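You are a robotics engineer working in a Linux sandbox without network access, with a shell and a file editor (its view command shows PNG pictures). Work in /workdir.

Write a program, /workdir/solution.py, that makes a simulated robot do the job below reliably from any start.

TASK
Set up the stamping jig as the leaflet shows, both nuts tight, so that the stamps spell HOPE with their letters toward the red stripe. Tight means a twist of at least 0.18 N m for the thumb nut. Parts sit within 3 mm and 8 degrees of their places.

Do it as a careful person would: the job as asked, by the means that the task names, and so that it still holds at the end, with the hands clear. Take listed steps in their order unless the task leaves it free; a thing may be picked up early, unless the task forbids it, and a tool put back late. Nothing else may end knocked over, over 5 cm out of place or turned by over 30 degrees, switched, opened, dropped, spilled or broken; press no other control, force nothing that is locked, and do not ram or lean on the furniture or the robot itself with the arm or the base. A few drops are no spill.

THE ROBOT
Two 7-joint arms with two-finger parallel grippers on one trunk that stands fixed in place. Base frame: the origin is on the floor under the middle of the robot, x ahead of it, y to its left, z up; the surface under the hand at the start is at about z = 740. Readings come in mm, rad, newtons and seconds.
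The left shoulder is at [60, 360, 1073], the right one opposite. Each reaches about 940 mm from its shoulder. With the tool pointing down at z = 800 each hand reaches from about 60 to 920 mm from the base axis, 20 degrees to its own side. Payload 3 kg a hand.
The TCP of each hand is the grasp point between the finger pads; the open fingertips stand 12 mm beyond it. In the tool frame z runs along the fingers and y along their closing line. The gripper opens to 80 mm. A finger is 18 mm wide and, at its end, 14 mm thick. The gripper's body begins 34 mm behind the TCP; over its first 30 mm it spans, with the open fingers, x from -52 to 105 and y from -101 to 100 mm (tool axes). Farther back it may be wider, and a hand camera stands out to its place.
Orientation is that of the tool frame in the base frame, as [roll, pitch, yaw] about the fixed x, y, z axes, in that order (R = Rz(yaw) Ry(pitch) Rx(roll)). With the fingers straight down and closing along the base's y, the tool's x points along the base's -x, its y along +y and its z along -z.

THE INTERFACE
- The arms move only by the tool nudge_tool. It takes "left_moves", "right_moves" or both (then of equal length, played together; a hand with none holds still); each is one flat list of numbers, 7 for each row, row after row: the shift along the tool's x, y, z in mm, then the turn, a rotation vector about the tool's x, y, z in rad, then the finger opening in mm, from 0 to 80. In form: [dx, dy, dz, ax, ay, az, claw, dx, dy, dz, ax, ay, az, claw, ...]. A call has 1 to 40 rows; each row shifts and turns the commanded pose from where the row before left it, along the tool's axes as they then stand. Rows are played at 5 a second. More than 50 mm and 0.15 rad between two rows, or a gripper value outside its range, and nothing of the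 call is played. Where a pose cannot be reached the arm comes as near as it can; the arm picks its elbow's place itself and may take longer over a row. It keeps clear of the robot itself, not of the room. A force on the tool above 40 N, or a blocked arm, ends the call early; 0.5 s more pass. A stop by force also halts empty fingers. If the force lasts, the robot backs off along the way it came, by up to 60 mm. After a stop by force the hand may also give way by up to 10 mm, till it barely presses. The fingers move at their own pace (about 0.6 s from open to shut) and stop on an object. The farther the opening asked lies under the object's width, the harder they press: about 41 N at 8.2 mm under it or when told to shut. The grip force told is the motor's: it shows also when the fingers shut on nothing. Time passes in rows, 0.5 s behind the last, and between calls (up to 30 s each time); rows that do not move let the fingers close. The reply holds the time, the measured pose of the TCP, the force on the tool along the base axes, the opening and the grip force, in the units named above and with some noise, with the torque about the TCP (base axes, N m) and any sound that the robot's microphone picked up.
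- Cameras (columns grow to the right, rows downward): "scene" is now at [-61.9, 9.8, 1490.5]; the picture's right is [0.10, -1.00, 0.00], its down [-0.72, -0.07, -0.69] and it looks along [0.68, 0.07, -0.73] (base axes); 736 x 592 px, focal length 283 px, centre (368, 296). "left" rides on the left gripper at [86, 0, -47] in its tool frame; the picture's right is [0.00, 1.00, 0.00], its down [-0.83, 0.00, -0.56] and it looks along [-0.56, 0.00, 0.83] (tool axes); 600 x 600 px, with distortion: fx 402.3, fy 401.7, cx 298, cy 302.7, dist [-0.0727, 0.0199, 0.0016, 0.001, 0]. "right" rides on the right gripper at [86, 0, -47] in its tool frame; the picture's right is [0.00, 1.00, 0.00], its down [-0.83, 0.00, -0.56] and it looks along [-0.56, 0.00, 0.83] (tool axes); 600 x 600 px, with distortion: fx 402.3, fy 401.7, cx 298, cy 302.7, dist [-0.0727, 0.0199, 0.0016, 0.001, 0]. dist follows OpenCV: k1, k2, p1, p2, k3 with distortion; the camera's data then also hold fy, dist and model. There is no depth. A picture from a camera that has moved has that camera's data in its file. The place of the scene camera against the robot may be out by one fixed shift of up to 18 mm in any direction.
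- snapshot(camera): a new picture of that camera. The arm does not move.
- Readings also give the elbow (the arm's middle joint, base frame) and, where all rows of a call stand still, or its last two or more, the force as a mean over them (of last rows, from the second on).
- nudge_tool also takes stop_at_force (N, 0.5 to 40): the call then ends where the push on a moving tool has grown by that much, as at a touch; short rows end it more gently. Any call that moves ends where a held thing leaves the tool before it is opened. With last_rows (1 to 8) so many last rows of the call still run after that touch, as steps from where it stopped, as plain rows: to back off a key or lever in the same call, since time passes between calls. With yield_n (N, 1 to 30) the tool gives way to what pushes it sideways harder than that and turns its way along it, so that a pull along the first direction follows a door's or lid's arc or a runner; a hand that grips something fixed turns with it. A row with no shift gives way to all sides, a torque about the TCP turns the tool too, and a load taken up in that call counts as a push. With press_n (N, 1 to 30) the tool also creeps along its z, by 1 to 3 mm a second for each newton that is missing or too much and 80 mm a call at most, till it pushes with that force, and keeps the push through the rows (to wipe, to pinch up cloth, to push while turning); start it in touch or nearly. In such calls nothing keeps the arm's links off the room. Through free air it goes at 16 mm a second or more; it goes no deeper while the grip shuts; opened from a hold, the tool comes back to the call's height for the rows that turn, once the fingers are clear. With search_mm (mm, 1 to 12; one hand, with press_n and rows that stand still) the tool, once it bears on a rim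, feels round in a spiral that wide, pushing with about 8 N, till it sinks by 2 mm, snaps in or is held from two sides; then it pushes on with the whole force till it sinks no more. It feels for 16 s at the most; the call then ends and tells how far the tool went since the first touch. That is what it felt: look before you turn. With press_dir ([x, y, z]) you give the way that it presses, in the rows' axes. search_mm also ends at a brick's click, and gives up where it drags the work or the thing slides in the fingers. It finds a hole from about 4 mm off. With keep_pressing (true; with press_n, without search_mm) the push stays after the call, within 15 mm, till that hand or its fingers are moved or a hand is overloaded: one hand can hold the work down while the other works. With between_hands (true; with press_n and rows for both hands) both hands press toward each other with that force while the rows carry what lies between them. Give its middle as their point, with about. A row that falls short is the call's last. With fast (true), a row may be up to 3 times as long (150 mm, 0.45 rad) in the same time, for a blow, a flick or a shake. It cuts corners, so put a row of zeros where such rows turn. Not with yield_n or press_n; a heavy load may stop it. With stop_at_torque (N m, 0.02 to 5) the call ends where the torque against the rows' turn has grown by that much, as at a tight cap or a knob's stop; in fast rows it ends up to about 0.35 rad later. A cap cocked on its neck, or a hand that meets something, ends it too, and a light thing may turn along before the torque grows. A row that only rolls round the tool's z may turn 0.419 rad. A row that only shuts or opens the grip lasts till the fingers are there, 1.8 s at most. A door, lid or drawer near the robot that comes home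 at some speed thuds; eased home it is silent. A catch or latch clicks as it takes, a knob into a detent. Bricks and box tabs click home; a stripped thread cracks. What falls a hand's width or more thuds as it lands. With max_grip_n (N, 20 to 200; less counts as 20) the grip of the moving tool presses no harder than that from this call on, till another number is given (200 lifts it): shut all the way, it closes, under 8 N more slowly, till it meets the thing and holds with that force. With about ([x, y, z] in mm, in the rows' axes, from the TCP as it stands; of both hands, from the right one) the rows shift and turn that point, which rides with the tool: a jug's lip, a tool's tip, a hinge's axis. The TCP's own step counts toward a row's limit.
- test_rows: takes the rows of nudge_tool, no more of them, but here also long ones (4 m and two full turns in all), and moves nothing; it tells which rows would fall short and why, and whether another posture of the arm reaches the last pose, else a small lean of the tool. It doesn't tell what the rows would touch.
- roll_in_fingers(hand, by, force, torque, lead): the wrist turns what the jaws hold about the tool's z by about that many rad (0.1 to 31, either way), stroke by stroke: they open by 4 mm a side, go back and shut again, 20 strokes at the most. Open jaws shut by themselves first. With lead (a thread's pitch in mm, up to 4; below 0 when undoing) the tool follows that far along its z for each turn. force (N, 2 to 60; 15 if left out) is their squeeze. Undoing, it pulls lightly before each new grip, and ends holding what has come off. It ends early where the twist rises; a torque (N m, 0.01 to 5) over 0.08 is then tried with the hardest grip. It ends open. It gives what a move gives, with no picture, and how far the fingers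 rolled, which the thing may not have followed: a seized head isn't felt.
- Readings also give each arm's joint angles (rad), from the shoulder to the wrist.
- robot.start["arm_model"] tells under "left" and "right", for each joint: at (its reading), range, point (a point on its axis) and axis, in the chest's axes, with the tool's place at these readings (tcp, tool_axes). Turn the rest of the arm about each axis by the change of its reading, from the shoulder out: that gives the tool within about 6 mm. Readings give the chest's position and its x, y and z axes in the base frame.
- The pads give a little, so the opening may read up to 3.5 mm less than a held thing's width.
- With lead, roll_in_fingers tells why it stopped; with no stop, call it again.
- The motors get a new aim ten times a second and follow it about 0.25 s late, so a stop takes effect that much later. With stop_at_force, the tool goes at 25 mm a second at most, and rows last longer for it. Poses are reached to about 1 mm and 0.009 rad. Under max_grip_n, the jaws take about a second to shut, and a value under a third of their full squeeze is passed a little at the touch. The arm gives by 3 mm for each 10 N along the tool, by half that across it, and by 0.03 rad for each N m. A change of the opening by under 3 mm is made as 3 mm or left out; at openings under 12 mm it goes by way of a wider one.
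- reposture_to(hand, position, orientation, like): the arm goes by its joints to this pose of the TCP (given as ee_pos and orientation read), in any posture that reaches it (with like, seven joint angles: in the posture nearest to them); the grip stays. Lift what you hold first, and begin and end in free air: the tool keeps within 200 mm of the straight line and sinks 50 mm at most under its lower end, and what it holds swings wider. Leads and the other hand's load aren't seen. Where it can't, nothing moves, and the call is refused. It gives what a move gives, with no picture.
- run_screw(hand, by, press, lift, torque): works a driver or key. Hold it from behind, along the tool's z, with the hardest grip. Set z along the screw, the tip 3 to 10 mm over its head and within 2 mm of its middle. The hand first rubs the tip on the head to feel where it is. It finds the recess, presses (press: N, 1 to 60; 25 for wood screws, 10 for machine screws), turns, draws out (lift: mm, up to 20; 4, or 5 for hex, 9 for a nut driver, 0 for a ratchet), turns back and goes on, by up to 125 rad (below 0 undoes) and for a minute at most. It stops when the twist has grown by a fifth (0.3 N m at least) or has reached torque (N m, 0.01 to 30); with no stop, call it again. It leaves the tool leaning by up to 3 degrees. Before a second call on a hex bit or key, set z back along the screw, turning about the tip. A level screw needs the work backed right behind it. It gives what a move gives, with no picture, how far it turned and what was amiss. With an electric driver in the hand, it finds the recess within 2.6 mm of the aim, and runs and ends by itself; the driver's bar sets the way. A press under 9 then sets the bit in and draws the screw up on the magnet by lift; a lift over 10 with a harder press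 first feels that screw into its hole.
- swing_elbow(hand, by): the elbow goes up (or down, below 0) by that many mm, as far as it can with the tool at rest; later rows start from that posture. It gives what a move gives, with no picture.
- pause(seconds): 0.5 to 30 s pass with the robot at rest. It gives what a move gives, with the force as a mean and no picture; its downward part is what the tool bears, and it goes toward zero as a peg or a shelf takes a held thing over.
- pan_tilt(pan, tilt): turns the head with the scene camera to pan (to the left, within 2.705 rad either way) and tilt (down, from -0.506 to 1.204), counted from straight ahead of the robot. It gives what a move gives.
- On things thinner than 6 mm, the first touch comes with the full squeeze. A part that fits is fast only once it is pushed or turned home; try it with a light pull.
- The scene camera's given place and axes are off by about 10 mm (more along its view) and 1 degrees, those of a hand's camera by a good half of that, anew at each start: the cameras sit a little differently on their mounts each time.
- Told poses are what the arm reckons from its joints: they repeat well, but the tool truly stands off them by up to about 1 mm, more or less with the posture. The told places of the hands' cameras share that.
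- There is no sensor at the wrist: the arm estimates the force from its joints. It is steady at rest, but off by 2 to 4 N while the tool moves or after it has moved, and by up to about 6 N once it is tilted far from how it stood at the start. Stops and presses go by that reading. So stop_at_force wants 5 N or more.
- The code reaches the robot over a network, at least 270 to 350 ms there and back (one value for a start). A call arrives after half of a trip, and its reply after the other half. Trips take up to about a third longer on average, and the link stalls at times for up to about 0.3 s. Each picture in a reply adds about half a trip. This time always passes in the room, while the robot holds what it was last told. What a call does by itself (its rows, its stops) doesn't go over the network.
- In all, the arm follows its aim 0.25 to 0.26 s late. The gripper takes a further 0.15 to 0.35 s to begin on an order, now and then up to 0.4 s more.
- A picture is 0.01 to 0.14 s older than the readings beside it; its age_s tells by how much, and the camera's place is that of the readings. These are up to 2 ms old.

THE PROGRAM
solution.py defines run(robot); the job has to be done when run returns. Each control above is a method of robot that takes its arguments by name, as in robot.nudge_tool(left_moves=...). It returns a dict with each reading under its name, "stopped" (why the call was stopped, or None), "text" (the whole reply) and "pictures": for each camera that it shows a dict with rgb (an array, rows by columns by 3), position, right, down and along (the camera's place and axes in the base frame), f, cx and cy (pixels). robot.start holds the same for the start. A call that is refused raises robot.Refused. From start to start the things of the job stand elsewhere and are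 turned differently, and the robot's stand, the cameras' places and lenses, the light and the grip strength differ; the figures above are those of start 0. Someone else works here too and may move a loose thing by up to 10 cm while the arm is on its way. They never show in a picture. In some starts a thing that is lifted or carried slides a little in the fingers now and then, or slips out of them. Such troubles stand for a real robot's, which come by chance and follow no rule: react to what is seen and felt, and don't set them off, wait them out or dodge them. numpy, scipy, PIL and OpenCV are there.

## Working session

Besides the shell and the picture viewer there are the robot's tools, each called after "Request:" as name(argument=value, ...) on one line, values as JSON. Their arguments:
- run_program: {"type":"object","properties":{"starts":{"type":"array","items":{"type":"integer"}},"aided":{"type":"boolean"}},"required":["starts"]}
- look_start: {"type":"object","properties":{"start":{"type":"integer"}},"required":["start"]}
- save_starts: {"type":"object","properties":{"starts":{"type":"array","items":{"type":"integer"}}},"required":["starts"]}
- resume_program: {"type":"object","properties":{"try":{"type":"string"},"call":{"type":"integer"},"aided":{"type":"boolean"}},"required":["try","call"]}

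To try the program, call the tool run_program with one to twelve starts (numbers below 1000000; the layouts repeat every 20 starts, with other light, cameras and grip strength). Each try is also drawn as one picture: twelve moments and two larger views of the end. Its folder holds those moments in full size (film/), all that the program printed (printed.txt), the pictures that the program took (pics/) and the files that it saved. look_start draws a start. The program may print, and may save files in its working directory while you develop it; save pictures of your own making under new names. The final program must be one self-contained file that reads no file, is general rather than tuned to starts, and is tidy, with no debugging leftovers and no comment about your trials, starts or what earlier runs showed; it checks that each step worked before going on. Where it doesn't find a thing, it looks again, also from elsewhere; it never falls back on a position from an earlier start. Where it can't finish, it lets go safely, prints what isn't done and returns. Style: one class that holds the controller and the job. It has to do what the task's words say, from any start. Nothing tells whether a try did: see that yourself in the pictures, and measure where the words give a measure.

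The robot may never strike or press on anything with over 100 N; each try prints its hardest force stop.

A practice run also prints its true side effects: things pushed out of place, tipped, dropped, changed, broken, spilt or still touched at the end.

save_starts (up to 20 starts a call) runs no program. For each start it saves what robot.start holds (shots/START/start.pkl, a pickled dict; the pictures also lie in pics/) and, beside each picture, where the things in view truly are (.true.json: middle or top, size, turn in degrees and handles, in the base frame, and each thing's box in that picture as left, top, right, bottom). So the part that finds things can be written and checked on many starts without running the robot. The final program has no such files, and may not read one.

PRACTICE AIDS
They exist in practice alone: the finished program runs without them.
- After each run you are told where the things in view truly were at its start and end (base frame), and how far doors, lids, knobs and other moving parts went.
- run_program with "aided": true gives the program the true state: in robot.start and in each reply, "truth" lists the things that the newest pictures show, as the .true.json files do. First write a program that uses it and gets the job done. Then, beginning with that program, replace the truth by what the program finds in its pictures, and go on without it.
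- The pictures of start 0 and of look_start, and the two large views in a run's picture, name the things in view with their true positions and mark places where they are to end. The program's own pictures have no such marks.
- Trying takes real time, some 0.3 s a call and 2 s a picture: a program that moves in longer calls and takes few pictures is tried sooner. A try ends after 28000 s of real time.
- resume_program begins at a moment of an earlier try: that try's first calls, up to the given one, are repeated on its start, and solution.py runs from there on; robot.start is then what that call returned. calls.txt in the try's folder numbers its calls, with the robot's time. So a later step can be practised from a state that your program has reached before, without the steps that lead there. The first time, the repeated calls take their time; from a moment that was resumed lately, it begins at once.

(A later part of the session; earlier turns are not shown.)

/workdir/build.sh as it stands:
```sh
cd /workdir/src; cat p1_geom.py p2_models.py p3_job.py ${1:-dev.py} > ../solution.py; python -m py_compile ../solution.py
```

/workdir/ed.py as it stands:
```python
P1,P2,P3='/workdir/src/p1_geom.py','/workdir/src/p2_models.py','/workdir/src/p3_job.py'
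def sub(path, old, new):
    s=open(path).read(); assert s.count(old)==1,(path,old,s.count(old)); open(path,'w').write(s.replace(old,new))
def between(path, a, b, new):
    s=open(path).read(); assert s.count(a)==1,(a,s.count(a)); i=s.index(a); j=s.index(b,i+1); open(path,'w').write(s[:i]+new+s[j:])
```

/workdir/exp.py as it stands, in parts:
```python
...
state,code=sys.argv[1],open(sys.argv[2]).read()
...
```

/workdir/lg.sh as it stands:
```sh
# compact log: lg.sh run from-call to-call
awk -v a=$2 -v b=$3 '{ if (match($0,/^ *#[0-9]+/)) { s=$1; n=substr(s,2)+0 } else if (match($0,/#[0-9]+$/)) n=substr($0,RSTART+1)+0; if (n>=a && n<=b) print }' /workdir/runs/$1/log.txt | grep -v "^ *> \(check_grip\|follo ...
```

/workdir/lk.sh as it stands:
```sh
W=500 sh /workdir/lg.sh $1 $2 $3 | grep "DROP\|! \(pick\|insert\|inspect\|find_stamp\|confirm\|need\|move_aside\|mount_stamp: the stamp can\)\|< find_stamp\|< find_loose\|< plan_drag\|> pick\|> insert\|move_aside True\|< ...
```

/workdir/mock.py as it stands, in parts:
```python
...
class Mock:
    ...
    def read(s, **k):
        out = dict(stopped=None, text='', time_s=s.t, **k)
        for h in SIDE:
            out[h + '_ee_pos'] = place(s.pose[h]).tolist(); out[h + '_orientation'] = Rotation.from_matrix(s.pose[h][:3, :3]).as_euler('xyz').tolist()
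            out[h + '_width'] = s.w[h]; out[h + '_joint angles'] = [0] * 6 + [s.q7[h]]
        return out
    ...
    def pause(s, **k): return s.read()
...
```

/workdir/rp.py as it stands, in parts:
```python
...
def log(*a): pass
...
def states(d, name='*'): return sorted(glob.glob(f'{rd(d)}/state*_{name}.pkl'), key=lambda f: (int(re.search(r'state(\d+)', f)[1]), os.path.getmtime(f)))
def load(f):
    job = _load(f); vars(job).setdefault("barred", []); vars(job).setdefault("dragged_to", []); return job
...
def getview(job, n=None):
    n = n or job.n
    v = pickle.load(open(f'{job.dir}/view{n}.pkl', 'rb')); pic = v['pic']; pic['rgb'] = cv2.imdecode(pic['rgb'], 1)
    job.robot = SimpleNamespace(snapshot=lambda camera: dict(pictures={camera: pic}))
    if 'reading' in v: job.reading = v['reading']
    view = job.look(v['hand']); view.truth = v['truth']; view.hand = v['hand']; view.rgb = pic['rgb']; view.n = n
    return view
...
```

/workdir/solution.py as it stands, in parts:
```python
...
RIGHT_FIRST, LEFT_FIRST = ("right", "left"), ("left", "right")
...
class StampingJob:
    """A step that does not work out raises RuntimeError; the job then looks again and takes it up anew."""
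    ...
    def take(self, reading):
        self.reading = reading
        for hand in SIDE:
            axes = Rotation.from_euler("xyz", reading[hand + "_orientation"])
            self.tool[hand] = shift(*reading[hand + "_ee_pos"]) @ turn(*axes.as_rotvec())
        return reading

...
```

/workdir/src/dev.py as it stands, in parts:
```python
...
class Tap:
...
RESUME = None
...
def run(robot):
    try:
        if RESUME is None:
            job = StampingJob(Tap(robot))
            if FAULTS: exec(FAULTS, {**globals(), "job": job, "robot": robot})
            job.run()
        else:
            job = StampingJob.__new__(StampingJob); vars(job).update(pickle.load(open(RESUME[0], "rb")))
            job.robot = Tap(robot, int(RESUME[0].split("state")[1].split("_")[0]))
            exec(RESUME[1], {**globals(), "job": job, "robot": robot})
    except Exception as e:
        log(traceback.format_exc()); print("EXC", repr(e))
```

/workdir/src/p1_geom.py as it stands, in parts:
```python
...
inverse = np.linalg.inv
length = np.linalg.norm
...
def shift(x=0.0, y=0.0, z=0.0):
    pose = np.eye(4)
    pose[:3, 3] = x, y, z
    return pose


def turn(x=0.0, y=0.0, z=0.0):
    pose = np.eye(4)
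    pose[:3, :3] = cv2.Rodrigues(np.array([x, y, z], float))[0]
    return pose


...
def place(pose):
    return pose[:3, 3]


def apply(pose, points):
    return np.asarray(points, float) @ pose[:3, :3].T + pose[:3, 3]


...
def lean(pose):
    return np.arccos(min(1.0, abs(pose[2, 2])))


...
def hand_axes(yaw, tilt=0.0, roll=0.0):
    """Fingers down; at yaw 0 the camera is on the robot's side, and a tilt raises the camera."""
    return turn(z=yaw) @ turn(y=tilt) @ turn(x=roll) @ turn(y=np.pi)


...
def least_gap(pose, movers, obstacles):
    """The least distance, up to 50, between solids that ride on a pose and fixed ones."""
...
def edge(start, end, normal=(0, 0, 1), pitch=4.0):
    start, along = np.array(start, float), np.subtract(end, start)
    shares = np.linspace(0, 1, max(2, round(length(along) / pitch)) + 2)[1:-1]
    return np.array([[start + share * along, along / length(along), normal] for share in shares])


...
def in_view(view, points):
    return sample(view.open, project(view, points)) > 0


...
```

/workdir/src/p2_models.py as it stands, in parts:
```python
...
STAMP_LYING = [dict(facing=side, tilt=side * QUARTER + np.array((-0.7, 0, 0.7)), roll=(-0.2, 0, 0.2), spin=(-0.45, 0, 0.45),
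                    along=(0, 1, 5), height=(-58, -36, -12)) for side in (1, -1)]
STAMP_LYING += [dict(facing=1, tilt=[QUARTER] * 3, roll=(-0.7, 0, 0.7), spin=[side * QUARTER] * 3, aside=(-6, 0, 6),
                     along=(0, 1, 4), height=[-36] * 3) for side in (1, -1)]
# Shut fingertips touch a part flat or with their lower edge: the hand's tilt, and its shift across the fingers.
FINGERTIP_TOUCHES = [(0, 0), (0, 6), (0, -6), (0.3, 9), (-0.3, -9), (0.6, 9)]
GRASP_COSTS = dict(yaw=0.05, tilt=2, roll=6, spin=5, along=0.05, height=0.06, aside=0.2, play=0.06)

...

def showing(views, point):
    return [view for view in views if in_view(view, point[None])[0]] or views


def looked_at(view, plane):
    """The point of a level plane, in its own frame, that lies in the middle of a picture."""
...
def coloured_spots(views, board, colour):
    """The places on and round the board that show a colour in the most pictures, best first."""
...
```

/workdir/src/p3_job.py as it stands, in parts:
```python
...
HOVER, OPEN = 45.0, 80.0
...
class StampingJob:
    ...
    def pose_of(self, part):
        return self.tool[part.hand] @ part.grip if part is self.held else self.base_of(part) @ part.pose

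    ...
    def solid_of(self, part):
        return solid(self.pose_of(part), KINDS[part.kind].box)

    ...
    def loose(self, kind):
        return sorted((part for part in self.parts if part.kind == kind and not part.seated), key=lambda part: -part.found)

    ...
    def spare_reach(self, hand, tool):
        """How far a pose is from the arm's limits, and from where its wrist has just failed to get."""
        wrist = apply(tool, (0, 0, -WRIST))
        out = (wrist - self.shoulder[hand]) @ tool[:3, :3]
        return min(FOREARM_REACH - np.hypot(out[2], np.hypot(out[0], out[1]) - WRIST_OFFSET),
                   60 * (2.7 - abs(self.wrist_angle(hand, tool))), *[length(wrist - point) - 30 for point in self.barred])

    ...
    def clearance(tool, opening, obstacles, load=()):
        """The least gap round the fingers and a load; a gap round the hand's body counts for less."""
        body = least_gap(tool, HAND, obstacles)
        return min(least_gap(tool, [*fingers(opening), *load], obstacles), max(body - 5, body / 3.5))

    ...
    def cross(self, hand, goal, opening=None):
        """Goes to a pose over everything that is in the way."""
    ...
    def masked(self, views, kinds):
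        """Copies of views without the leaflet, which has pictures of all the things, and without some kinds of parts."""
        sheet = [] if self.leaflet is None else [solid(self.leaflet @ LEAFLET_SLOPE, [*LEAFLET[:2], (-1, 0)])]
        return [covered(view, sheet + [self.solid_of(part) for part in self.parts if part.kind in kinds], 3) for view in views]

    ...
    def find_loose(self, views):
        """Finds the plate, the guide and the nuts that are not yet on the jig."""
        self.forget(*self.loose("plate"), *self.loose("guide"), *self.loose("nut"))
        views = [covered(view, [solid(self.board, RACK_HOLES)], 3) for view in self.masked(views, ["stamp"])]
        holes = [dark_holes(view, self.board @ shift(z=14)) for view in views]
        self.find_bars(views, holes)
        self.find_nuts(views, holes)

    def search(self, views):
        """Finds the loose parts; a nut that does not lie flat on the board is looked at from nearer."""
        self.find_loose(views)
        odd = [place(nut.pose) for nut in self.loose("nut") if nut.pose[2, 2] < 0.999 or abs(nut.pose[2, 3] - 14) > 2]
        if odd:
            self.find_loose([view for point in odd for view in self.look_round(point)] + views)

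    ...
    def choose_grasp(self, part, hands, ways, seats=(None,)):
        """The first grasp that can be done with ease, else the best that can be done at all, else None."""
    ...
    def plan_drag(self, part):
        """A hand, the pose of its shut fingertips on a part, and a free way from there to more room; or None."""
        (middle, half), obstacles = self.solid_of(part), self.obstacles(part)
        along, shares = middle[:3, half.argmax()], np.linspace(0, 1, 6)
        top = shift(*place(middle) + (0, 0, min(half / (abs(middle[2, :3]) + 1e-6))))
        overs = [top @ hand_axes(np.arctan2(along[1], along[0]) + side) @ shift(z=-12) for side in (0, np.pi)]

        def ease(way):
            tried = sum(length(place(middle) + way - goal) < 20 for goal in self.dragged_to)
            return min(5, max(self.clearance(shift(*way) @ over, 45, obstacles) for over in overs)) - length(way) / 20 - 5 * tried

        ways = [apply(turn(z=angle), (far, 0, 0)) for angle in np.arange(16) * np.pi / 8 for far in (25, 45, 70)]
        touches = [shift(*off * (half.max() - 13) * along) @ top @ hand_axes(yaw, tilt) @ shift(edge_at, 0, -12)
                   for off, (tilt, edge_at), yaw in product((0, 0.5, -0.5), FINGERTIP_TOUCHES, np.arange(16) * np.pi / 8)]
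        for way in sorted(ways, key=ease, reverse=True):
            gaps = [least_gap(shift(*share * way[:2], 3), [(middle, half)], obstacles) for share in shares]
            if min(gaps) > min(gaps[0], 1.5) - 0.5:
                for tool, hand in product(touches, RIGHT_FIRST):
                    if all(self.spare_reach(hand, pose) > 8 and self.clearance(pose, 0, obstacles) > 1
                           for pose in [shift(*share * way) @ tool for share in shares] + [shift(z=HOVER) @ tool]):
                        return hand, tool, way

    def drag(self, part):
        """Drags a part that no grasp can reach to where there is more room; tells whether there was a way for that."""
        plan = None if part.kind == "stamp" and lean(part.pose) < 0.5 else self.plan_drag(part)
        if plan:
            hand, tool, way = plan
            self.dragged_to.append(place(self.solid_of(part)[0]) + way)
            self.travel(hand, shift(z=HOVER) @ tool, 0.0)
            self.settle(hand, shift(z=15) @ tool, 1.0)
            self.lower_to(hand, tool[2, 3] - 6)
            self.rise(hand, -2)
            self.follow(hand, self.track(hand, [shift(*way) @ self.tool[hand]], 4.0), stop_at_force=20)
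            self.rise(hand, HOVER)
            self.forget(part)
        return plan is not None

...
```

```bash
cd /workdir && python - <<'EOF'
from ed import *
sub(P2, '''def showing(views, point):
    return [view for view in views if in_view(view, point[None])[0]] or views
''', '''def showing(views, point):
    """The nearest few of the views that show a point."""
    views = [view for view in views if in_view(view, point[None])[0]] or views
    return sorted(views, key=lambda view: length(place(view.eye) - point))[:6]
''')
EOF
export OMP_NUM_THREADS=1 OPENBLAS_NUM_THREADS=1; cat exp.py e1.txt; sh build.sh; cat mock.py | head -60 | cut -c1-200
```

```text
import sys,re
state,code=sys.argv[1],open(sys.argv[2]).read()
s=''.join(open(f'src/{n}.py').read() for n in ('p1_geom','p2_models','p3_job','dev'))
s=s.replace('RESUME = None',f'RESUME = ({"/workdir/runs/"+state!r}, {code!r})')
open('solution.py','w').write(s)
job.camera = vars(job).get("camera") or vars(job).pop("mount")
job.take(job.robot.pause(seconds=0.5))
for _ in range(3):
    if job.seated("guide"): break
    job.attempt(job.left_to_do()[0][1])
"""Kinematic stand-in for the robot with perfect perception: checks the planning only."""
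import sys, os, pickle, json, glob, numpy as np
os.makedirs('/tmp/mock', exist_ok=True); os.chdir('/tmp/mock')
src = ''.join(open(f'/workdir/src/{n}.py').read() for n in ('p1_geom', 'p2_models', 'p3_job'))
exec(compile(src, 'job', 'exec'))
open('/tmp/mock/job', 'w').write(src)
np.set_printoptions(suppress=True, precision=1, linewidth=200)
LAY = pickle.load(open('/workdir/layouts.pkl', 'rb'))
class Mock:
    class Refused(Exception): pass
    def __init__(s, n):
        s.start = pickle.load(open(f'/workdir/shots/{n}/start.pkl', 'rb')); s.t = 0; s.n = 0
        s.pose = {h: shift(*s.start[h + '_ee_pos']) @ turn(*Rotation.from_euler('xyz', s.start[h + '_orientation']).as_rotvec()) for h in SIDE}
        s.w = dict(left=80., right=80.); s.q7 = {h: s.start[h + '_joint angles'][6] for h in SIDE}; s.job = None; s.worst = 99; s.threaded = False
    def read(s, **k):
        out = dict(stopped=None, text='', time_s=s.t, **k)
        for h in SIDE:
            out[h + '_ee_pos'] = place(s.pose[h]).tolist(); out[h + '_orientation'] = Rotation.from_matrix(s.pose[h][:3, :3]).as_euler('xyz').tolist()
            out[h + '_width'] = s.w[h]; out[h + '_joint angles'] = [0] * 6 + [s.q7[h]]
        return out
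    def low(s, h):
        job = s.job; z0 = job.jig[2, 3]
        def floor(p): q = apply(inverse(job.jig), p); return z0 + np.where((abs(q[:, 0] - 30) < 110) & (abs(q[:, 1]) < 280), 0, TABLE_Z)
        pts = np.vstack([apply(p, WIRE * hf) for p, hf in fingers(s.w[h], s.pose[h]) + ([solid(s.pose[h] @ job.held.grip, KINDS[job.held.kind].box)] if job.held else [])])
        return (pts[:, 2] - floor(pts)).min()
    def nudge_tool(s, left_moves=None, right_moves=None, **o):
        h = 'left' if left_moves else 'right'; rows = np.reshape(left_moves or right_moves, (-1, 7)); assert 1 <= len(rows) <= 40
        stopped = None; s.t += .9; s.n += 1
        if 'press_n' in o: s.threaded = True
        elif s.threaded: s.threaded = False; out = s.read(); out['stopped'] = 'force'; return out
        for r in rows:
            assert length(r[:3]) <= 50 and (length(r[3:6]) <= 0.15 or (length(r[3:5]) == 0 and abs(r[5]) <= .419)) and 0 <= r[6] <= 80, r
            z = s.pose[h][2, 3]; s.pose[h] = nudged(s.pose[h], r); s.t += .2
            q = SIDE[h] * (heading(s.pose[h]) - s.job.azimuth(h, s.pose[h])) + .15; s.q7[h] += wrap(q - s.q7[h])
            assert -3.65 < s.q7[h] < 2.08, ('q7', h, s.q7[h])
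            s.worst = min(s.worst, s.job.spare_reach(h, s.pose[h]))
            s.w[h] = r[6] if r[6] > 0 else s.width
            if 'stop_at_force' in o and s.pose[h][2, 3] < z:
                job = s.job; d = s.low(h)
                if job.held and getattr(job, 'target', None) is not None: d = min(d, (s.pose[h] @ job.held.grip)[2, 3] - (job.jig @ job.target)[2, 3])
                if d < 0: s.pose[h] = shift(z=-d) @ s.pose[h]; stopped = 'force'; break
        out = s.read(); out['stopped'] = stopped
        return out
    def roll_in_fingers(s, by, **k):
        s.t += 80; out = s.read(); s.rolled = getattr(s, 'rolled', 0) + 1
        out['fingers rolled'] = 18 if by > 5 else .3
        if s.rolled % 3 != 1: out['stopped'] = 'the twist at the wrist rose to the torque asked for'
        return out
    def pause(s, **k): return s.read()
def make(n, lay=None):
    lay = lay or LAY[n]; robot = Mock(n); robot.truth = []
    class J(StampingJob):
        def look(s, hand): robot.t += .4; return SimpleNamespace(tool=s.tool[hand])
        def find_board(s): s.jig = s.board = lay['jig']
        def screened(s, view, subject=None): return view
        def follow_jig(s, view): pass
        def measure(s, part, view): return True
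        def check_grip(s, view): pass
        def find_loose(s, views):
            if not getattr(s, 'once', 0): s.parts += [new_part(k, levelled(k, p.copy()), 1) for k, p in lay['parts']]; s.once = 1
```

```bash
cd /workdir && export OMP_NUM_THREADS=1 OPENBLAS_NUM_THREADS=1; cat > t35.py <<'EOF'
# regression: first find_loose of each run against the truth
from rp import *
import time
def one(d):
    cv2.setNumThreads(1)
    st=states(d,'find_loose')
    if not st: return ''
    job=load(st[0]); txt=open(d+'/log.txt').read(); ns=[int(x) for x in re.findall(r'view(\d+)',re.search(r'> find_loose\((.*)\) #',txt)[1])]
    views=[getview(job,n) for n in ns]; t=time.process_time(); job.find_loose(views); out=[]
    tr=[t for v in views for t in v.truth]
    for p in job.parts:
        if p.kind!='stamp':
            mid=place(job.solid_of(p)[0]); e=min([length(mid-t['centre']) for t in tr if p.kind in t['name'].split()] or [-1]); out.append(f"{p.kind[0]}{e:.0f}")
    return f"{d[5:8]}_{d[14:]}:{','.join(sorted(out))}({time.process_time()-t:.0f}s)"
from multiprocessing import Pool
print(*Pool(2).map(one,sorted(glob.glob(sys.argv[1])),1))
EOF
timeout 570 python t35.py 'runs/02[237]_start*'
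```

```text
022_20:g0,n1,n1,p1(18s) 022_24:g1,n2,n2,p1(21s) 022_28:g1,n1,n1,p1(19s) 022_29:g1,n1,n1,p1(16s) 022_30:g2,n1,n1,p2(23s) 022_31:g0,n1,n1,p0(20s) 022_32:g1,n1,n2,p1(47s) 022_33:g1,n2,n2,p1(18s) 022_35:g1,n1,n1,p1(15s) 022_36:g1,n1,n6,p1(12s) 022_38:g1,n1,n1,p1(24s) 022_39:g0,n1,n1,p1(11s) 023_41:g1,n0,n2,p0(23s) 023_42:g1,n0,n1,p1(13s) 023_43:g1,n1,n1,p2(20s) 023_45:g1,n1,n1,p1(14s) 023_46:g1,n1,n2,p1(10s) 023_47:g1,n1,n1,p1(28s) 023_48:g1,n1,n1,p1(51s) 023_49:g1,n1,n1,p1(23s) 023_54:g2,n1,n1,p2(14s) 023_55:g1,n0,n1,p1(9s) 023_57:g2,n0,n0,p2(13s) 023_58:g0,n1,n1,p1(10s) 027_61:g1,n1,n1,p1(18s) 027_63:g2,n1,n1,p2(17s) 027_64:g1,n2,n2,p1(13s) 027_66:g2,n1,n1,p2(26s) 027_69:g1,n1,n1,p1(27s) 027_70:g1,n0,n1,p1(11s) 027_72:g1,n1,n1,p1(18s) 027_73:g0,n1,n1,p1(14s) 027_75:g1,n1,n1,p1(8s) 027_76:g1,n1,n7,p2(20s) 027_78:g1,n0,n0,p1(20s) 027_79:g0,n1,n1,p1(21s)
```

```bash
cd /workdir && export OMP_NUM_THREADS=1 OPENBLAS_NUM_THREADS=1; cat > t36.py <<'EOF'
from rp import *
import time
def at(d,n): return load([f for f in states(d,'attempt') if int(re.search(r'state(\d+)',f)[1])>=n][0])
for d,n in [('027_start78',294),('027_start78',390),('027_start78',475),('027_start70',472),('027_start70',520)]:
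    job=at(d,n)
    for s in job.loose('stamp'):
        if lean(s.pose)>.5:
            t=time.time(); p=job.choose_grasp(s,RIGHT_FIRST,STAMP_LYING); dr=None if p else job.plan_drag(s)
            print(d,job.n,s.letter,place(job.solid_of(s)[0])-place(job.jig),p and (p.hand,p.width,round(p.merit,1),np.degrees(lean(job.pose_of(s)@p.grasp)).round()),dr and (dr[0],place(dr[1]),np.degrees(lean(dr[1])).round(),dr[2]),round(time.time()-t))
job=at('027_start79',325); views=[getview(job,n) for n in (328,330,332)]
print(apply(inverse(job.board),coloured_spots(job.masked(views,['stamp','nut']),job.board,job.colours['P'])))
EOF
timeout 570 python t36.py
```

```text
027_start78 294 H [ 33.19 -37.13  26.  ] ('right', np.int64(72), np.float64(11.3), np.float64(2.0)) None 9
027_start78 390 P [-30.95 -16.06  23.61] ('right', np.int64(72), np.float64(6.8), np.float64(18.0)) None 25
027_start78 390 H [ 33.29 -37.26  26.  ] ('right', np.int64(72), np.float64(5.2), np.float64(13.0)) None 16
027_start78 475 H [ 53.44 -80.95   5.35] ('right', np.int64(72), np.float64(8.2), np.float64(14.0)) None 15
027_start78 475 P [-46.65 -19.07   5.78] None None 38
027_start70 472 P [-25.29 -24.68  26.  ] ('right', np.int64(72), np.float64(5.2), np.float64(8.0)) None 20
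027_start70 520 P [-25.69 -25.07  26.  ] ('right', np.int64(72), np.float64(3.2), np.float64(14.0)) None 15
[[-100.68  -23.79    3.  ]
 [-108.68  -15.79   69.  ]
 [-112.68  -19.79   33.  ]
 [-100.68  -59.79   63.  ]]
```

```bash
cd /workdir && python - <<'EOF'
from ed import *
between(P3, "        ways = [apply(turn(z=angle), (far, 0, 0))", "    def drag(", '''        def free(hand, tool, ways):
            return all(self.spare_reach(hand, pose) > 8 and self.clearance(pose, 0, obstacles) > 1
                       for pose in [shift(*way) @ tool for way in ways])

        # Tilted fingertips touch with their lower edge.
        angles, across = np.arange(16) * np.pi / 8, np.cross(along, (0, 0, 1))
        tools = [shift(*off * (half.max() - 13) * along + side * across) @ top @ hand_axes(yaw, tilt) @ shift(9 * np.sign(tilt), 0, -12)
                 for off, side, tilt, yaw in product((0, 0.5, -0.5), (0, 3.5, -3.5), (0, 0.1, -0.1, 0.3, -0.3, 0.6), angles)]
        touches = [(hand, tool) for tool, hand in product(tools, RIGHT_FIRST) if free(hand, tool, [(0, 0, 0), (0, 0, HOVER)])]
        for way in sorted((apply(turn(z=angle), (far, 0, 0)) for angle in angles for far in (25, 45, 70)), key=ease, reverse=True):
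            gaps = [least_gap(shift(*share * way[:2], 3), [(middle, half)], obstacles) for share in shares]
            if min(gaps) > min(gaps[0], 1.5) - 0.5:
                for hand, tool in touches:
                    if free(hand, tool, np.outer(shares[1:], way)):
                        return hand, tool, way

''')
between(P2, "# Shut fingertips touch", "GRASP_COSTS = dict", "")
sub(P2, "along=(0, 1, 4), height=[-36] * 3)", "along=(0, 1, 5.5), height=[-36] * 3)")
sub(P2, "roll=(-0.7, 0, 0.7), spin=[side", "roll=(-0.8, 0, 0.8), spin=[side")
EOF
export OMP_NUM_THREADS=1 OPENBLAS_NUM_THREADS=1; sed -i "s/dr=None if p else job.plan_drag(s)/dr=job.plan_drag(s)/; s/^job=at('027_start79.*//; s/^print(apply.*//" t36.py; timeout 570 python t36.py | sed 's/np.[a-z0-9]*//g; s/array//g'
```

```text
027_start78 294 H [ 33.19 -37.13  26.  ] ('right', (72), (11.4), (3.0)) ('right', ([774.46, -90.63, 793.75]), (6.0), ([45.,  0.,  0.])) 7
027_start78 390 P [-30.95 -16.06  23.61] ('right', (72), (10.4), (20.0)) ('right', ([703.71, -66.46, 793.51]), (34.0), ([-23.1 ,  -9.57,   0.  ])) 9
027_start78 390 H [ 33.29 -37.26  26.  ] ('right', (72), (6.5), (12.0)) ('right', ([770.54, -87.11, 795.9 ]), (34.0), ([ -0., -70.,   0.])) 12
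027_start78 475 H [ 53.44 -80.95   5.35] ('right', (72), (9.5), (14.0)) None 8
027_start78 475 P [-46.65 -19.07   5.78] ('right', (72), (5.7), (16.0)) None 15
027_start70 472 P [-25.29 -24.68  26.  ] ('right', (72), (9.5), (13.0)) ('right', ([657.31,  35.42, 795.96]), (34.0), ([-64.67, -26.79,   0.  ])) 9
027_start70 520 P [-25.69 -25.07  26.  ] ('right', (72), (7.5), (17.0)) ('right', ([657.99,  23.95, 795.5 ]), (34.0), ([-26.79, -64.67,   0.  ])) 19
```

```bash
cd /workdir && python - <<'EOF'
from ed import *
between('/workdir/src/dev.py', "            job = StampingJob.__new__", "            exec(RESUME[1]", '''            now = job = StampingJob.__new__(StampingJob); t = robot.pause(seconds=0.5)["time_s"]
            f = min(RESUME[0], key=lambda f: abs(pickle.load(open(f, "rb"))["reading"]["time_s"] - t)); log(f)
            vars(job).update(dict(barred=[], dragged_to=[]), **pickle.load(open(f, "rb")))
            job.robot = Tap(robot, int(f.split("state")[1].split("_")[0]) + 1); job.take(job.robot.pause(seconds=0.5))
''')
open('/workdir/exp.py','w').write('''import sys,re,glob,pickle
code=open(sys.argv[1]).read(); fs=[]
for a in sys.argv[2:]:
    d,n=a.split(':'); f=sorted((int(re.search(r'state(\\d+)',f)[1]),f) for f in glob.glob(f'/workdir/runs/{d}/state*_attempt.pkl'))
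    k,f=[x for x in f if x[0]>=int(n)][0]; fs.append(f); print(d,k,pickle.load(open(f,'rb'))['reading']['time_s'])
s=''.join(open(f'src/{n}.py').read() for n in ('p1_geom','p2_models','p3_job','dev'))
open('solution.py','w').write(s.replace('RESUME = None',f'RESUME = ({fs!r}, {code!r})'))
''')
EOF
echo "job.run()" > e1.txt; grep -n "> attempt" runs/027_start75/log.txt | sed -n 3,9p | tr '\n' ' '; grep -n "DROP" runs/027_start75/log.txt; grep  "> inspect" runs/027_start70/log.txt; python exp.py e1.txt 027_start78:390 027_start70:655 027_start63:130 027_start79:325
```

```text
92:> attempt #62 165:  > attempt #109 175:> attempt #109 227:  > attempt #134 237:> attempt #134 269:> attempt #148 359:> attempt #228 86:DROP plate 10
264:DROP nut 16
 > inspect() #648
027_start78 390 1201.8
027_start70 661 2079.0
027_start63 135 323.4
027_start79 325 1097.6
```

```bash
cd /workdir && grep -n "attempt\|DROP" runs/027_start63/log.txt | sed -n 5,14p | tr '\n' ' '; python exp.py e1.txt 027_start78:390 027_start70:655 027_start63:135 027_start79:325 027_start75:148; sed -n '135p' runs/027_start63/calls.txt;  sed -n '148p' runs/027_start75/calls.txt; sed -n '390p' runs/027_start78/calls.txt; sed -n '661p' runs/027_start70/calls.txt;  sed -n '325p' runs/027_start79/calls.txt
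```

```text
110:  < attempt True  cpu0.0 116:< attempt True  cpu1.0 117:> attempt #70 143:DROP guide 9 148:< attempt False  cpu0.7 149:> attempt #82 214:  > attempt #120 217:  < attempt True  cpu0.1 223:< attempt True  cpu11.4 224:> attempt #120 027_start78 390 1201.8
027_start70 661 2079.0
027_start63 135 323.4
027_start79 325 1097.6
027_start75 148 365.0
135 323.4 s nudge_tool
148 365.0 s nudge_tool
390 1202.1 s snapshot
661 2079.3 s snapshot
325 1097.6 s nudge_tool
```

Request:
resume_program(try="027_start78", call=390, aided=true)

```text
start 78: the program ran to its end; ended at 1843 s after 242 calls; force stops 0; side effects: none; picture: runs/028_start78/film.png
truly, at the start (base frame, mm): brass name plate middle [712.0, 140.0, 760.0], turned -90.0 degrees; stamp guide middle [782.0, 140.0, 759.0], turned -90.0 degrees; blue letter stamp middle [802.0, -255.0, 785.0], turned -90.0 degrees; yellow letter stamp middle [802.0, -175.0, 785.0], turned -90.0 degrees; green letter stamp middle [802.0, -295.0, 785.0], turned -90.0 degrees; orange letter stamp middle [802.0, -215.0, 785.0], turned -90.0 degrees; thumb nut middle [663.0, -307.0, 756.0], turned -117.0 degrees; thumb nut middle [868.0, -303.0, 756.0], turned 98.0 degrees; stamping jig middle [737.0, -50.0, 777.0], turned -90.0 degrees
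truly, at the end (base frame, mm): brass name plate middle [734.0, -51.0, 778.0], turned -90.0 degrees; stamp guide middle [734.0, -51.0, 788.0], turned -90.0 degrees; blue letter stamp middle [734.0, -21.0, 814.0], turned -90.0 degrees; yellow letter stamp middle [734.0, -41.0, 814.0], turned -90.0 degrees; green letter stamp middle [735.0, -61.0, 814.0], turned -90.0 degrees; orange letter stamp middle [735.0, -81.0, 814.0], turned -90.0 degrees; thumb nut middle [735.0, -110.0, 805.0], turned -128.0 degrees; thumb nut middle [735.0, 10.0, 805.0], turned 131.0 degrees; teal mailer left inner wall middle [532.0, -686.0, 741.0], turned to -0.0 degrees (shut 90.0, open 0.0); teal mailer left wall top middle [532.0, -715.0, 741.0], turned to -0.0 degrees (shut 90.0, open 0.0); teal mailer left front ear middle [455.0, -753.0, 741.0], turned to -0.0 degrees (shut 90.0, open 0.0); pendant box middle [622.0, -660.0, 749.0], turned -86.0 degrees; teal mailer left outer wall middle [532.0, -745.0, 741.0], turned to -0.0 degrees (shut 90.0, open 0.0); teal mailer left back ear middle [609.0, -753.0, 741.0], turned to 0.0 degrees (shut 90.0, open 0.0); wax tin middle [712.0, -660.0, 748.0], turned -90.0 degrees
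truly, parts that move: teal mailer left inner wall turns from 90 (shut) to 0 (open) degrees: -0 at the start, -0 to -0 on the way, -0 at the end; teal mailer left wall top turns from 90 (shut) to 0 (open) degrees: -0 at the start, -0 to -0 on the way, -0 at the end; teal mailer left front ear turns from 90 (shut) to 0 (open) degrees: -0 at the start, -0 to -0 on the way, -0 at the end; teal mailer left outer wall turns from 90 (shut) to 0 (open) degrees: -0 at the start, -0 to -0 on the way, -0 at the end; teal mailer left back ear turns from 90 (shut) to 0 (open) degrees: 0 at the start, 0 to 0 on the way, 0 at the end
the stamp does not show its letter
the stamp does not show its letter
The jig is set up and spells HOPE.
```

Request:
resume_program(try="027_start63", call=135, aided=true)

```text
start 63: the program ran to its end; ended at 1194 s after 258 calls; force stops 0; side effects: none; picture: runs/029_start63/film.png
truly, at the start (base frame, mm): brass name plate middle [612.0, 240.0, 760.0], turned -90.0 degrees; stamp guide middle [682.0, 240.0, 759.0], turned -90.0 degrees; blue letter stamp middle [702.0, -155.0, 785.0], turned -90.0 degrees; yellow letter stamp middle [702.0, -75.0, 785.0], turned -90.0 degrees; green letter stamp middle [702.0, -195.0, 785.0], turned -90.0 degrees; orange letter stamp middle [702.0, -115.0, 785.0], turned -90.0 degrees; thumb nut middle [560.0, 175.0, 756.0], turned -107.0 degrees; thumb nut middle [595.0, -137.0, 756.0], turned -144.0 degrees; stamping jig middle [637.0, 50.0, 777.0], turned -90.0 degrees; brown job board middle [667.0, 50.0, 755.0], turned -90.0 degrees
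truly, at the end (base frame, mm): brass name plate middle [637.0, 50.0, 778.0], turned -89.0 degrees; stamp guide middle [638.0, 50.0, 788.0], turned -89.0 degrees; blue letter stamp middle [637.0, 80.0, 814.0], turned -89.0 degrees; yellow letter stamp middle [637.0, 60.0, 814.0], turned -89.0 degrees; green letter stamp middle [638.0, 40.0, 814.0], turned -89.0 degrees; orange letter stamp middle [638.0, 19.0, 814.0], turned -90.0 degrees; thumb nut middle [637.0, 110.0, 805.0], turned -113.0 degrees; thumb nut middle [638.0, -10.0, 805.0], turned -108.0 degrees; teal mailer left inner wall middle [432.0, -586.0, 741.0], turned to -0.0 degrees (shut 90.0, open 0.0); teal mailer left wall top middle [432.0, -615.0, 741.0], turned to -0.0 degrees (shut 90.0, open 0.0); pendant box middle [522.0, -560.0, 749.0], turned -86.0 degrees; teal mailer left outer wall middle [432.0, -645.0, 741.0], turned to -0.0 degrees (shut 90.0, open 0.0); teal mailer left front ear middle [356.0, -653.0, 741.0], turned to -0.0 degrees (shut 90.0, open 0.0); teal mailer left back ear middle [509.0, -653.0, 741.0], turned to 0.0 degrees (shut 90.0, open 0.0); wax tin middle [612.0, -560.0, 748.0], turned -90.0 degrees; teal mailer left lid wing middle [587.0, -664.0, 741.0], turned to 0.0 degrees (shut 90.0, open 0.0)
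truly, parts that move: teal mailer left inner wall turns from 90 (shut) to 0 (open) degrees: -0 at the start, -0 to -0 on the way, -0 at the end; teal mailer left wall top turns from 90 (shut) to 0 (open) degrees: -0 at the start, -0 to -0 on the way, -0 at the end; teal mailer left outer wall turns from 90 (shut) to 0 (open) degrees: -0 at the start, -0 to -0 on the way, -0 at the end; teal mailer left front ear turns from 90 (shut) to 0 (open) degrees: -0 at the start, -0 to -0 on the way, -0 at the end; teal mailer left back ear turns from 90 (shut) to 0 (open) degrees: 0 at the start, 0 to 0 on the way, 0 at the end; teal mailer left lid wing turns from 90 (shut) to 0 (open) degrees: 0 at the start, 0 to 0 on the way, 0 at the end
the nut is not where it was
The jig is set up and spells HOPE.
```

Request:
resume_program(try="027_start75", call=148, aided=true)

```text
start 75: the program ran to its end; ended at 3715 s after 1116 calls; force stops 0; side effects: none; picture: runs/030_start75/film.png
truly, at the start (base frame, mm): brass name plate middle [562.0, 290.0, 760.0], turned -90.0 degrees; stamp guide middle [632.0, 290.0, 759.0], turned -90.0 degrees; blue letter stamp middle [652.0, -105.0, 785.0], turned -90.0 degrees; yellow letter stamp middle [652.0, -25.0, 785.0], turned -90.0 degrees; green letter stamp middle [652.0, -145.0, 785.0], turned -90.0 degrees; orange letter stamp middle [652.0, -65.0, 785.0], turned -90.0 degrees; thumb nut middle [497.0, 80.0, 749.0], turned 6.0 degrees; thumb nut middle [611.0, -123.0, 756.0], turned -19.0 degrees; stamping jig middle [587.0, 100.0, 777.0], turned -90.0 degrees; brown job board middle [617.0, 100.0, 755.0], turned -90.0 degrees; stamping jig leaflet middle [865.0, 44.0, 873.0], turned -94.0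 degrees
truly, at the end (base frame, mm): brass name plate middle [587.0, 98.0, 778.0], turned -92.0 degrees; stamp guide middle [587.0, 99.0, 788.0], turned -92.0 degrees; blue letter stamp middle [652.0, -105.0, 785.0], turned -90.0 degrees; yellow letter stamp middle [652.0, -25.0, 785.0], turned -90.0 degrees; green letter stamp middle [652.0, -145.0, 785.0], turned -90.0 degrees; orange letter stamp middle [652.0, -65.0, 785.0], turned -90.0 degrees; thumb nut middle [585.0, 39.0, 805.0], turned 20.0 degrees; thumb nut middle [543.0, -520.0, 753.0], turned -26.0 degrees; pendant box middle [472.0, -510.0, 749.0], turned -86.0 degrees; teal mailer left inner wall middle [382.0, -536.0, 741.0], turned to -0.0 degrees (shut 90.0, open 0.0); teal mailer left wall top middle [382.0, -565.0, 741.0], turned to -0.0 degrees (shut 90.0, open 0.0); teal mailer left outer wall middle [382.0, -595.0, 741.0], turned to -0.0 degrees (shut 90.0, open 0.0); teal mailer left back ear middle [459.0, -603.0, 741.0], turned to 0.0 degrees (shut 90.0, open 0.0); teal mailer left front ear middle [305.0, -603.0, 741.0], turned to -0.0 degrees (shut 90.0, open 0.0); wax tin middle [570.0, -538.0, 748.0], turned -85.0 degrees; teal mailer left lid wing middle [537.0, -614.0, 741.0], turned to 0.0 degrees (shut 90.0, open 0.0)
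truly, parts that move: teal mailer left inner wall turns from 90 (shut) to 0 (open) degrees: -0 at the start, -0 to -0 on the way, -0 at the end; teal mailer left wall top turns from 90 (shut) to 0 (open) degrees: -0 at the start, -0 to -0 on the way, -0 at the end; teal mailer left outer wall turns from 90 (shut) to 0 (open) degrees: -0 at the start, -0 to -0 on the way, -0 at the end; teal mailer left back ear turns from 90 (shut) to 0 (open) degrees: 0 at the start, 0 to 0 on the way, 0 at the end; teal mailer left front ear turns from 90 (shut) to 0 (open) degrees: -0 at the start, -0 to -0 on the way, -0 at the end; teal mailer left lid wing turns from 90 (shut) to 0 (open) degrees: 0 at the start, 0 to 0 on the way, 0 at the end; teal mailer lid turns from 90 (shut) to 0 (open) degrees: -0 at the start, -0 to -0 on the way, -0 at the end
no nut is in sight
no nut is in sight
the nut is not where it was
no nut is in sight
no nut is in sight
no nut is in sight
no nut is in sight
no nut is in sight
Not done: screw on a nut, set the stamps, check the word
```

Request:
resume_program(try="027_start70", call=661, aided=true)

```text
start 70: the program ran to its end; ended at 2162 s after 43 calls; force stops 0; side effects: none; picture: runs/031_start70/film.png
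truly, at the start (base frame, mm): brass name plate middle [662.0, 240.0, 760.0], turned -90.0 degrees; stamp guide middle [732.0, 240.0, 759.0], turned -90.0 degrees; blue letter stamp middle [752.0, -155.0, 785.0], turned -90.0 degrees; yellow letter stamp middle [752.0, -75.0, 785.0], turned -90.0 degrees; green letter stamp middle [752.0, -195.0, 785.0], turned -90.0 degrees; orange letter stamp middle [752.0, -115.0, 785.0], turned -90.0 degrees; thumb nut middle [837.0, -146.0, 749.0], turned 67.0 degrees; thumb nut middle [619.0, -23.0, 756.0], turned 146.0 degrees; stamping jig middle [687.0, 50.0, 777.0], turned -90.0 degrees; pendant box middle [572.0, -560.0, 749.0], turned -86.0 degrees; wax tin middle [662.0, -560.0, 748.0], turned -90.0 degrees; brown job board middle [717.0, 50.0, 755.0], turned -90.0 degrees; teal mailer left inner wall middle [482.0, -586.0, 741.0], turned to -0.0 degrees (shut 90.0, open 0.0); teal mailer left wall top middle [482.0, -615.0, 741.0], turned to -0.0 degrees (shut 90.0, open 0.0); teal mailer left back ear middle [559.0, -653.0, 741.0], turned to 0.0 degrees (shut 90.0, open 0.0); teal mailer left outer wall middle [482.0, -645.0, 741.0], turned to -0.0 degrees (shut 90.0, open 0.0)
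truly, at the end (base frame, mm): brass name plate middle [687.0, 49.0, 778.0], turned -90.0 degrees; stamp guide middle [686.0, 50.0, 788.0], turned -90.0 degrees; blue letter stamp middle [686.0, 79.0, 814.0], turned -90.0 degrees; yellow letter stamp middle [686.0, 60.0, 814.0], turned -90.0 degrees; green letter stamp middle [686.0, 40.0, 814.0], turned -90.0 degrees; orange letter stamp middle [686.0, 20.0, 814.0], turned -90.0 degrees; thumb nut middle [686.0, 110.0, 805.0], turned -105.0 degrees; thumb nut middle [686.0, -10.0, 805.0], turned 171.0 degrees; teal mailer left inner wall middle [482.0, -586.0, 741.0], turned to -0.0 degrees (shut 90.0, open 0.0); teal mailer left wall top middle [482.0, -615.0, 741.0], turned to -0.0 degrees (shut 90.0, open 0.0); teal mailer left front ear middle [406.0, -653.0, 741.0], turned to -0.0 degrees (shut 90.0, open 0.0); teal mailer left outer wall middle [482.0, -645.0, 741.0], turned to -0.0 degrees (shut 90.0, open 0.0); pendant box middle [572.0, -560.0, 749.0], turned -86.0 degrees; teal mailer left back ear middle [559.0, -653.0, 741.0], turned to 0.0 degrees (shut 90.0, open 0.0); teal mailer front wall middle [405.0, -760.0, 741.0], turned to 0.0 degrees (shut 90.0, open 0.0); wax tin middle [662.0, -560.0, 748.0], turned -90.0 degrees
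truly, parts that move: teal mailer left inner wall turns from 90 (shut) to 0 (open) degrees: -0 at the start, -0 to -0 on the way, -0 at the end; teal mailer left wall top turns from 90 (shut) to 0 (open) degrees: -0 at the start, -0 to -0 on the way, -0 at the end; teal mailer left back ear turns from 90 (shut) to 0 (open) degrees: 0 at the start, 0 to 0 on the way, 0 at the end; teal mailer left outer wall turns from 90 (shut) to 0 (open) degrees: -0 at the start, -0 to -0 on the way, -0 at the end; teal mailer left lid wing turns from 90 (shut) to 0 (open) degrees: 0 at the start, 0 to 0 on the way, 0 at the end; teal mailer left front ear turns from 90 (shut) to 0 (open) degrees: -0 at the start, -0 to -0 on the way, -0 at the end; teal mailer front wall turns from 90 (shut) to 0 (open) degrees: 0 at the start, 0 to 0 on the way, 0 at the end
The jig is set up and spells HOPE.
```

```bash
cd /workdir; sh lk.sh 028_start78 390 700 | head -50; echo; sh lk.sh 030_start75 148 700 | head -24
```

```text
 > pick(H<[31 -2 27] yaw134 lean88>,r o80 m6]) #392
 < move_aside True 
 < fs P<[-36 18 23] yaw81 lean89>0.90 H<[7 -194 4] yaw97 lean89>0.89 
 > pick(H<[7 -194 4] yaw97 lean89>,r o18 m3]) #418
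 > insert(<[65 -245 72] yaw90>) #427
 < find_label True 
 > pick(P<[-36 18 23] yaw81 lean89>,r o80 m10]) #440
 < move_aside True 
 < fs H<[64 -246 72 ] yaw-89>0.91 P<[-55 -193 5] yaw116 lean89>0.87 
 > pick(P<[-55 -193 5] yaw116 lean89>,r o26 m6]) #466
 > insert(<[65 -205 72] yaw90>) #475
 < find_label True 
 > pick(H<[64 -246 72 ] yaw-89>,r o26 m11]) #486
 > insert(<[0 30 101]>) #495
 > pick(P<[64 -206 72 ] yaw91>,r o26 m11]) #502
 > insert(<[0 -10 101]>) #512
 ! inspect: the stamp does not show its letter
 < find_label True 
 < fs P<[-2 -11 101] yaw-89>0.97 
 > pick(P<[-2 -11 101] yaw-89>,r o26 m11]) #534
 > insert(<[65 -245 72]>) #544
 > pick(P<[65 -245 72]>,r o26 m11]) #558
 > insert(<[0 -10 101]>) #567
 ! inspect: the stamp does not show its letter
 < find_label True 
 < fs P<[-2 -11 101] yaw-90>0.95 
 > pick(P<[-2 -11 101] yaw-90>,r o26 m11]) #594
 > insert(<[65 -245 72]>) #603
 > pick(P<[65 -245 72]>,r o26 m11]) #611
 > insert(<[0 -10 101]>) #621

 < find_loose nut<[-92 -18 7 ] yaw-1 lean22>0.80 
 < find_loose nut<[-93 -18 6] yaw0 lean24>0.77 
 < find_loose nut<[-92 -19 7] yaw-0 lean21>0.70 
 < find_loose nut<[-92 -18 5] yaw0 lean24>0.78 
 < find_loose nut<[-93 -18 7] yaw0 lean27>0.67 
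 < find_loose nut<[-92 -19 4] yaw2 lean21>0.70 nut<[47 -177 -8] yaw-78 lean88>0.77 
 > pick(nut<[-92 -19 4] yaw2 lean21>,r o37 m11]) #271
 < move_aside True 
 < find_loose nut<[-49 -121 14]>0.79 
 < find_loose nut<[-49 -121 14]>0.74 
 < find_loose nut<[-49 -121 14]>0.81 
 > pick(nut<[-49 -121 14]>,r o40 m11]) #388
 > insert(<[0 -60 69] yaw25>,.) #397
 < find_loose 
 < find_loose 
 < find_loose nut<[-53 -612 42 ] yaw157 lean77>0.66 
 < find_loose 
 ! need: no nut is in sight
 < find_loose 
 < find_loose 
 < find_loose 
 ! need: no nut is in sight
 < find_loose 
 < find_loose 
```

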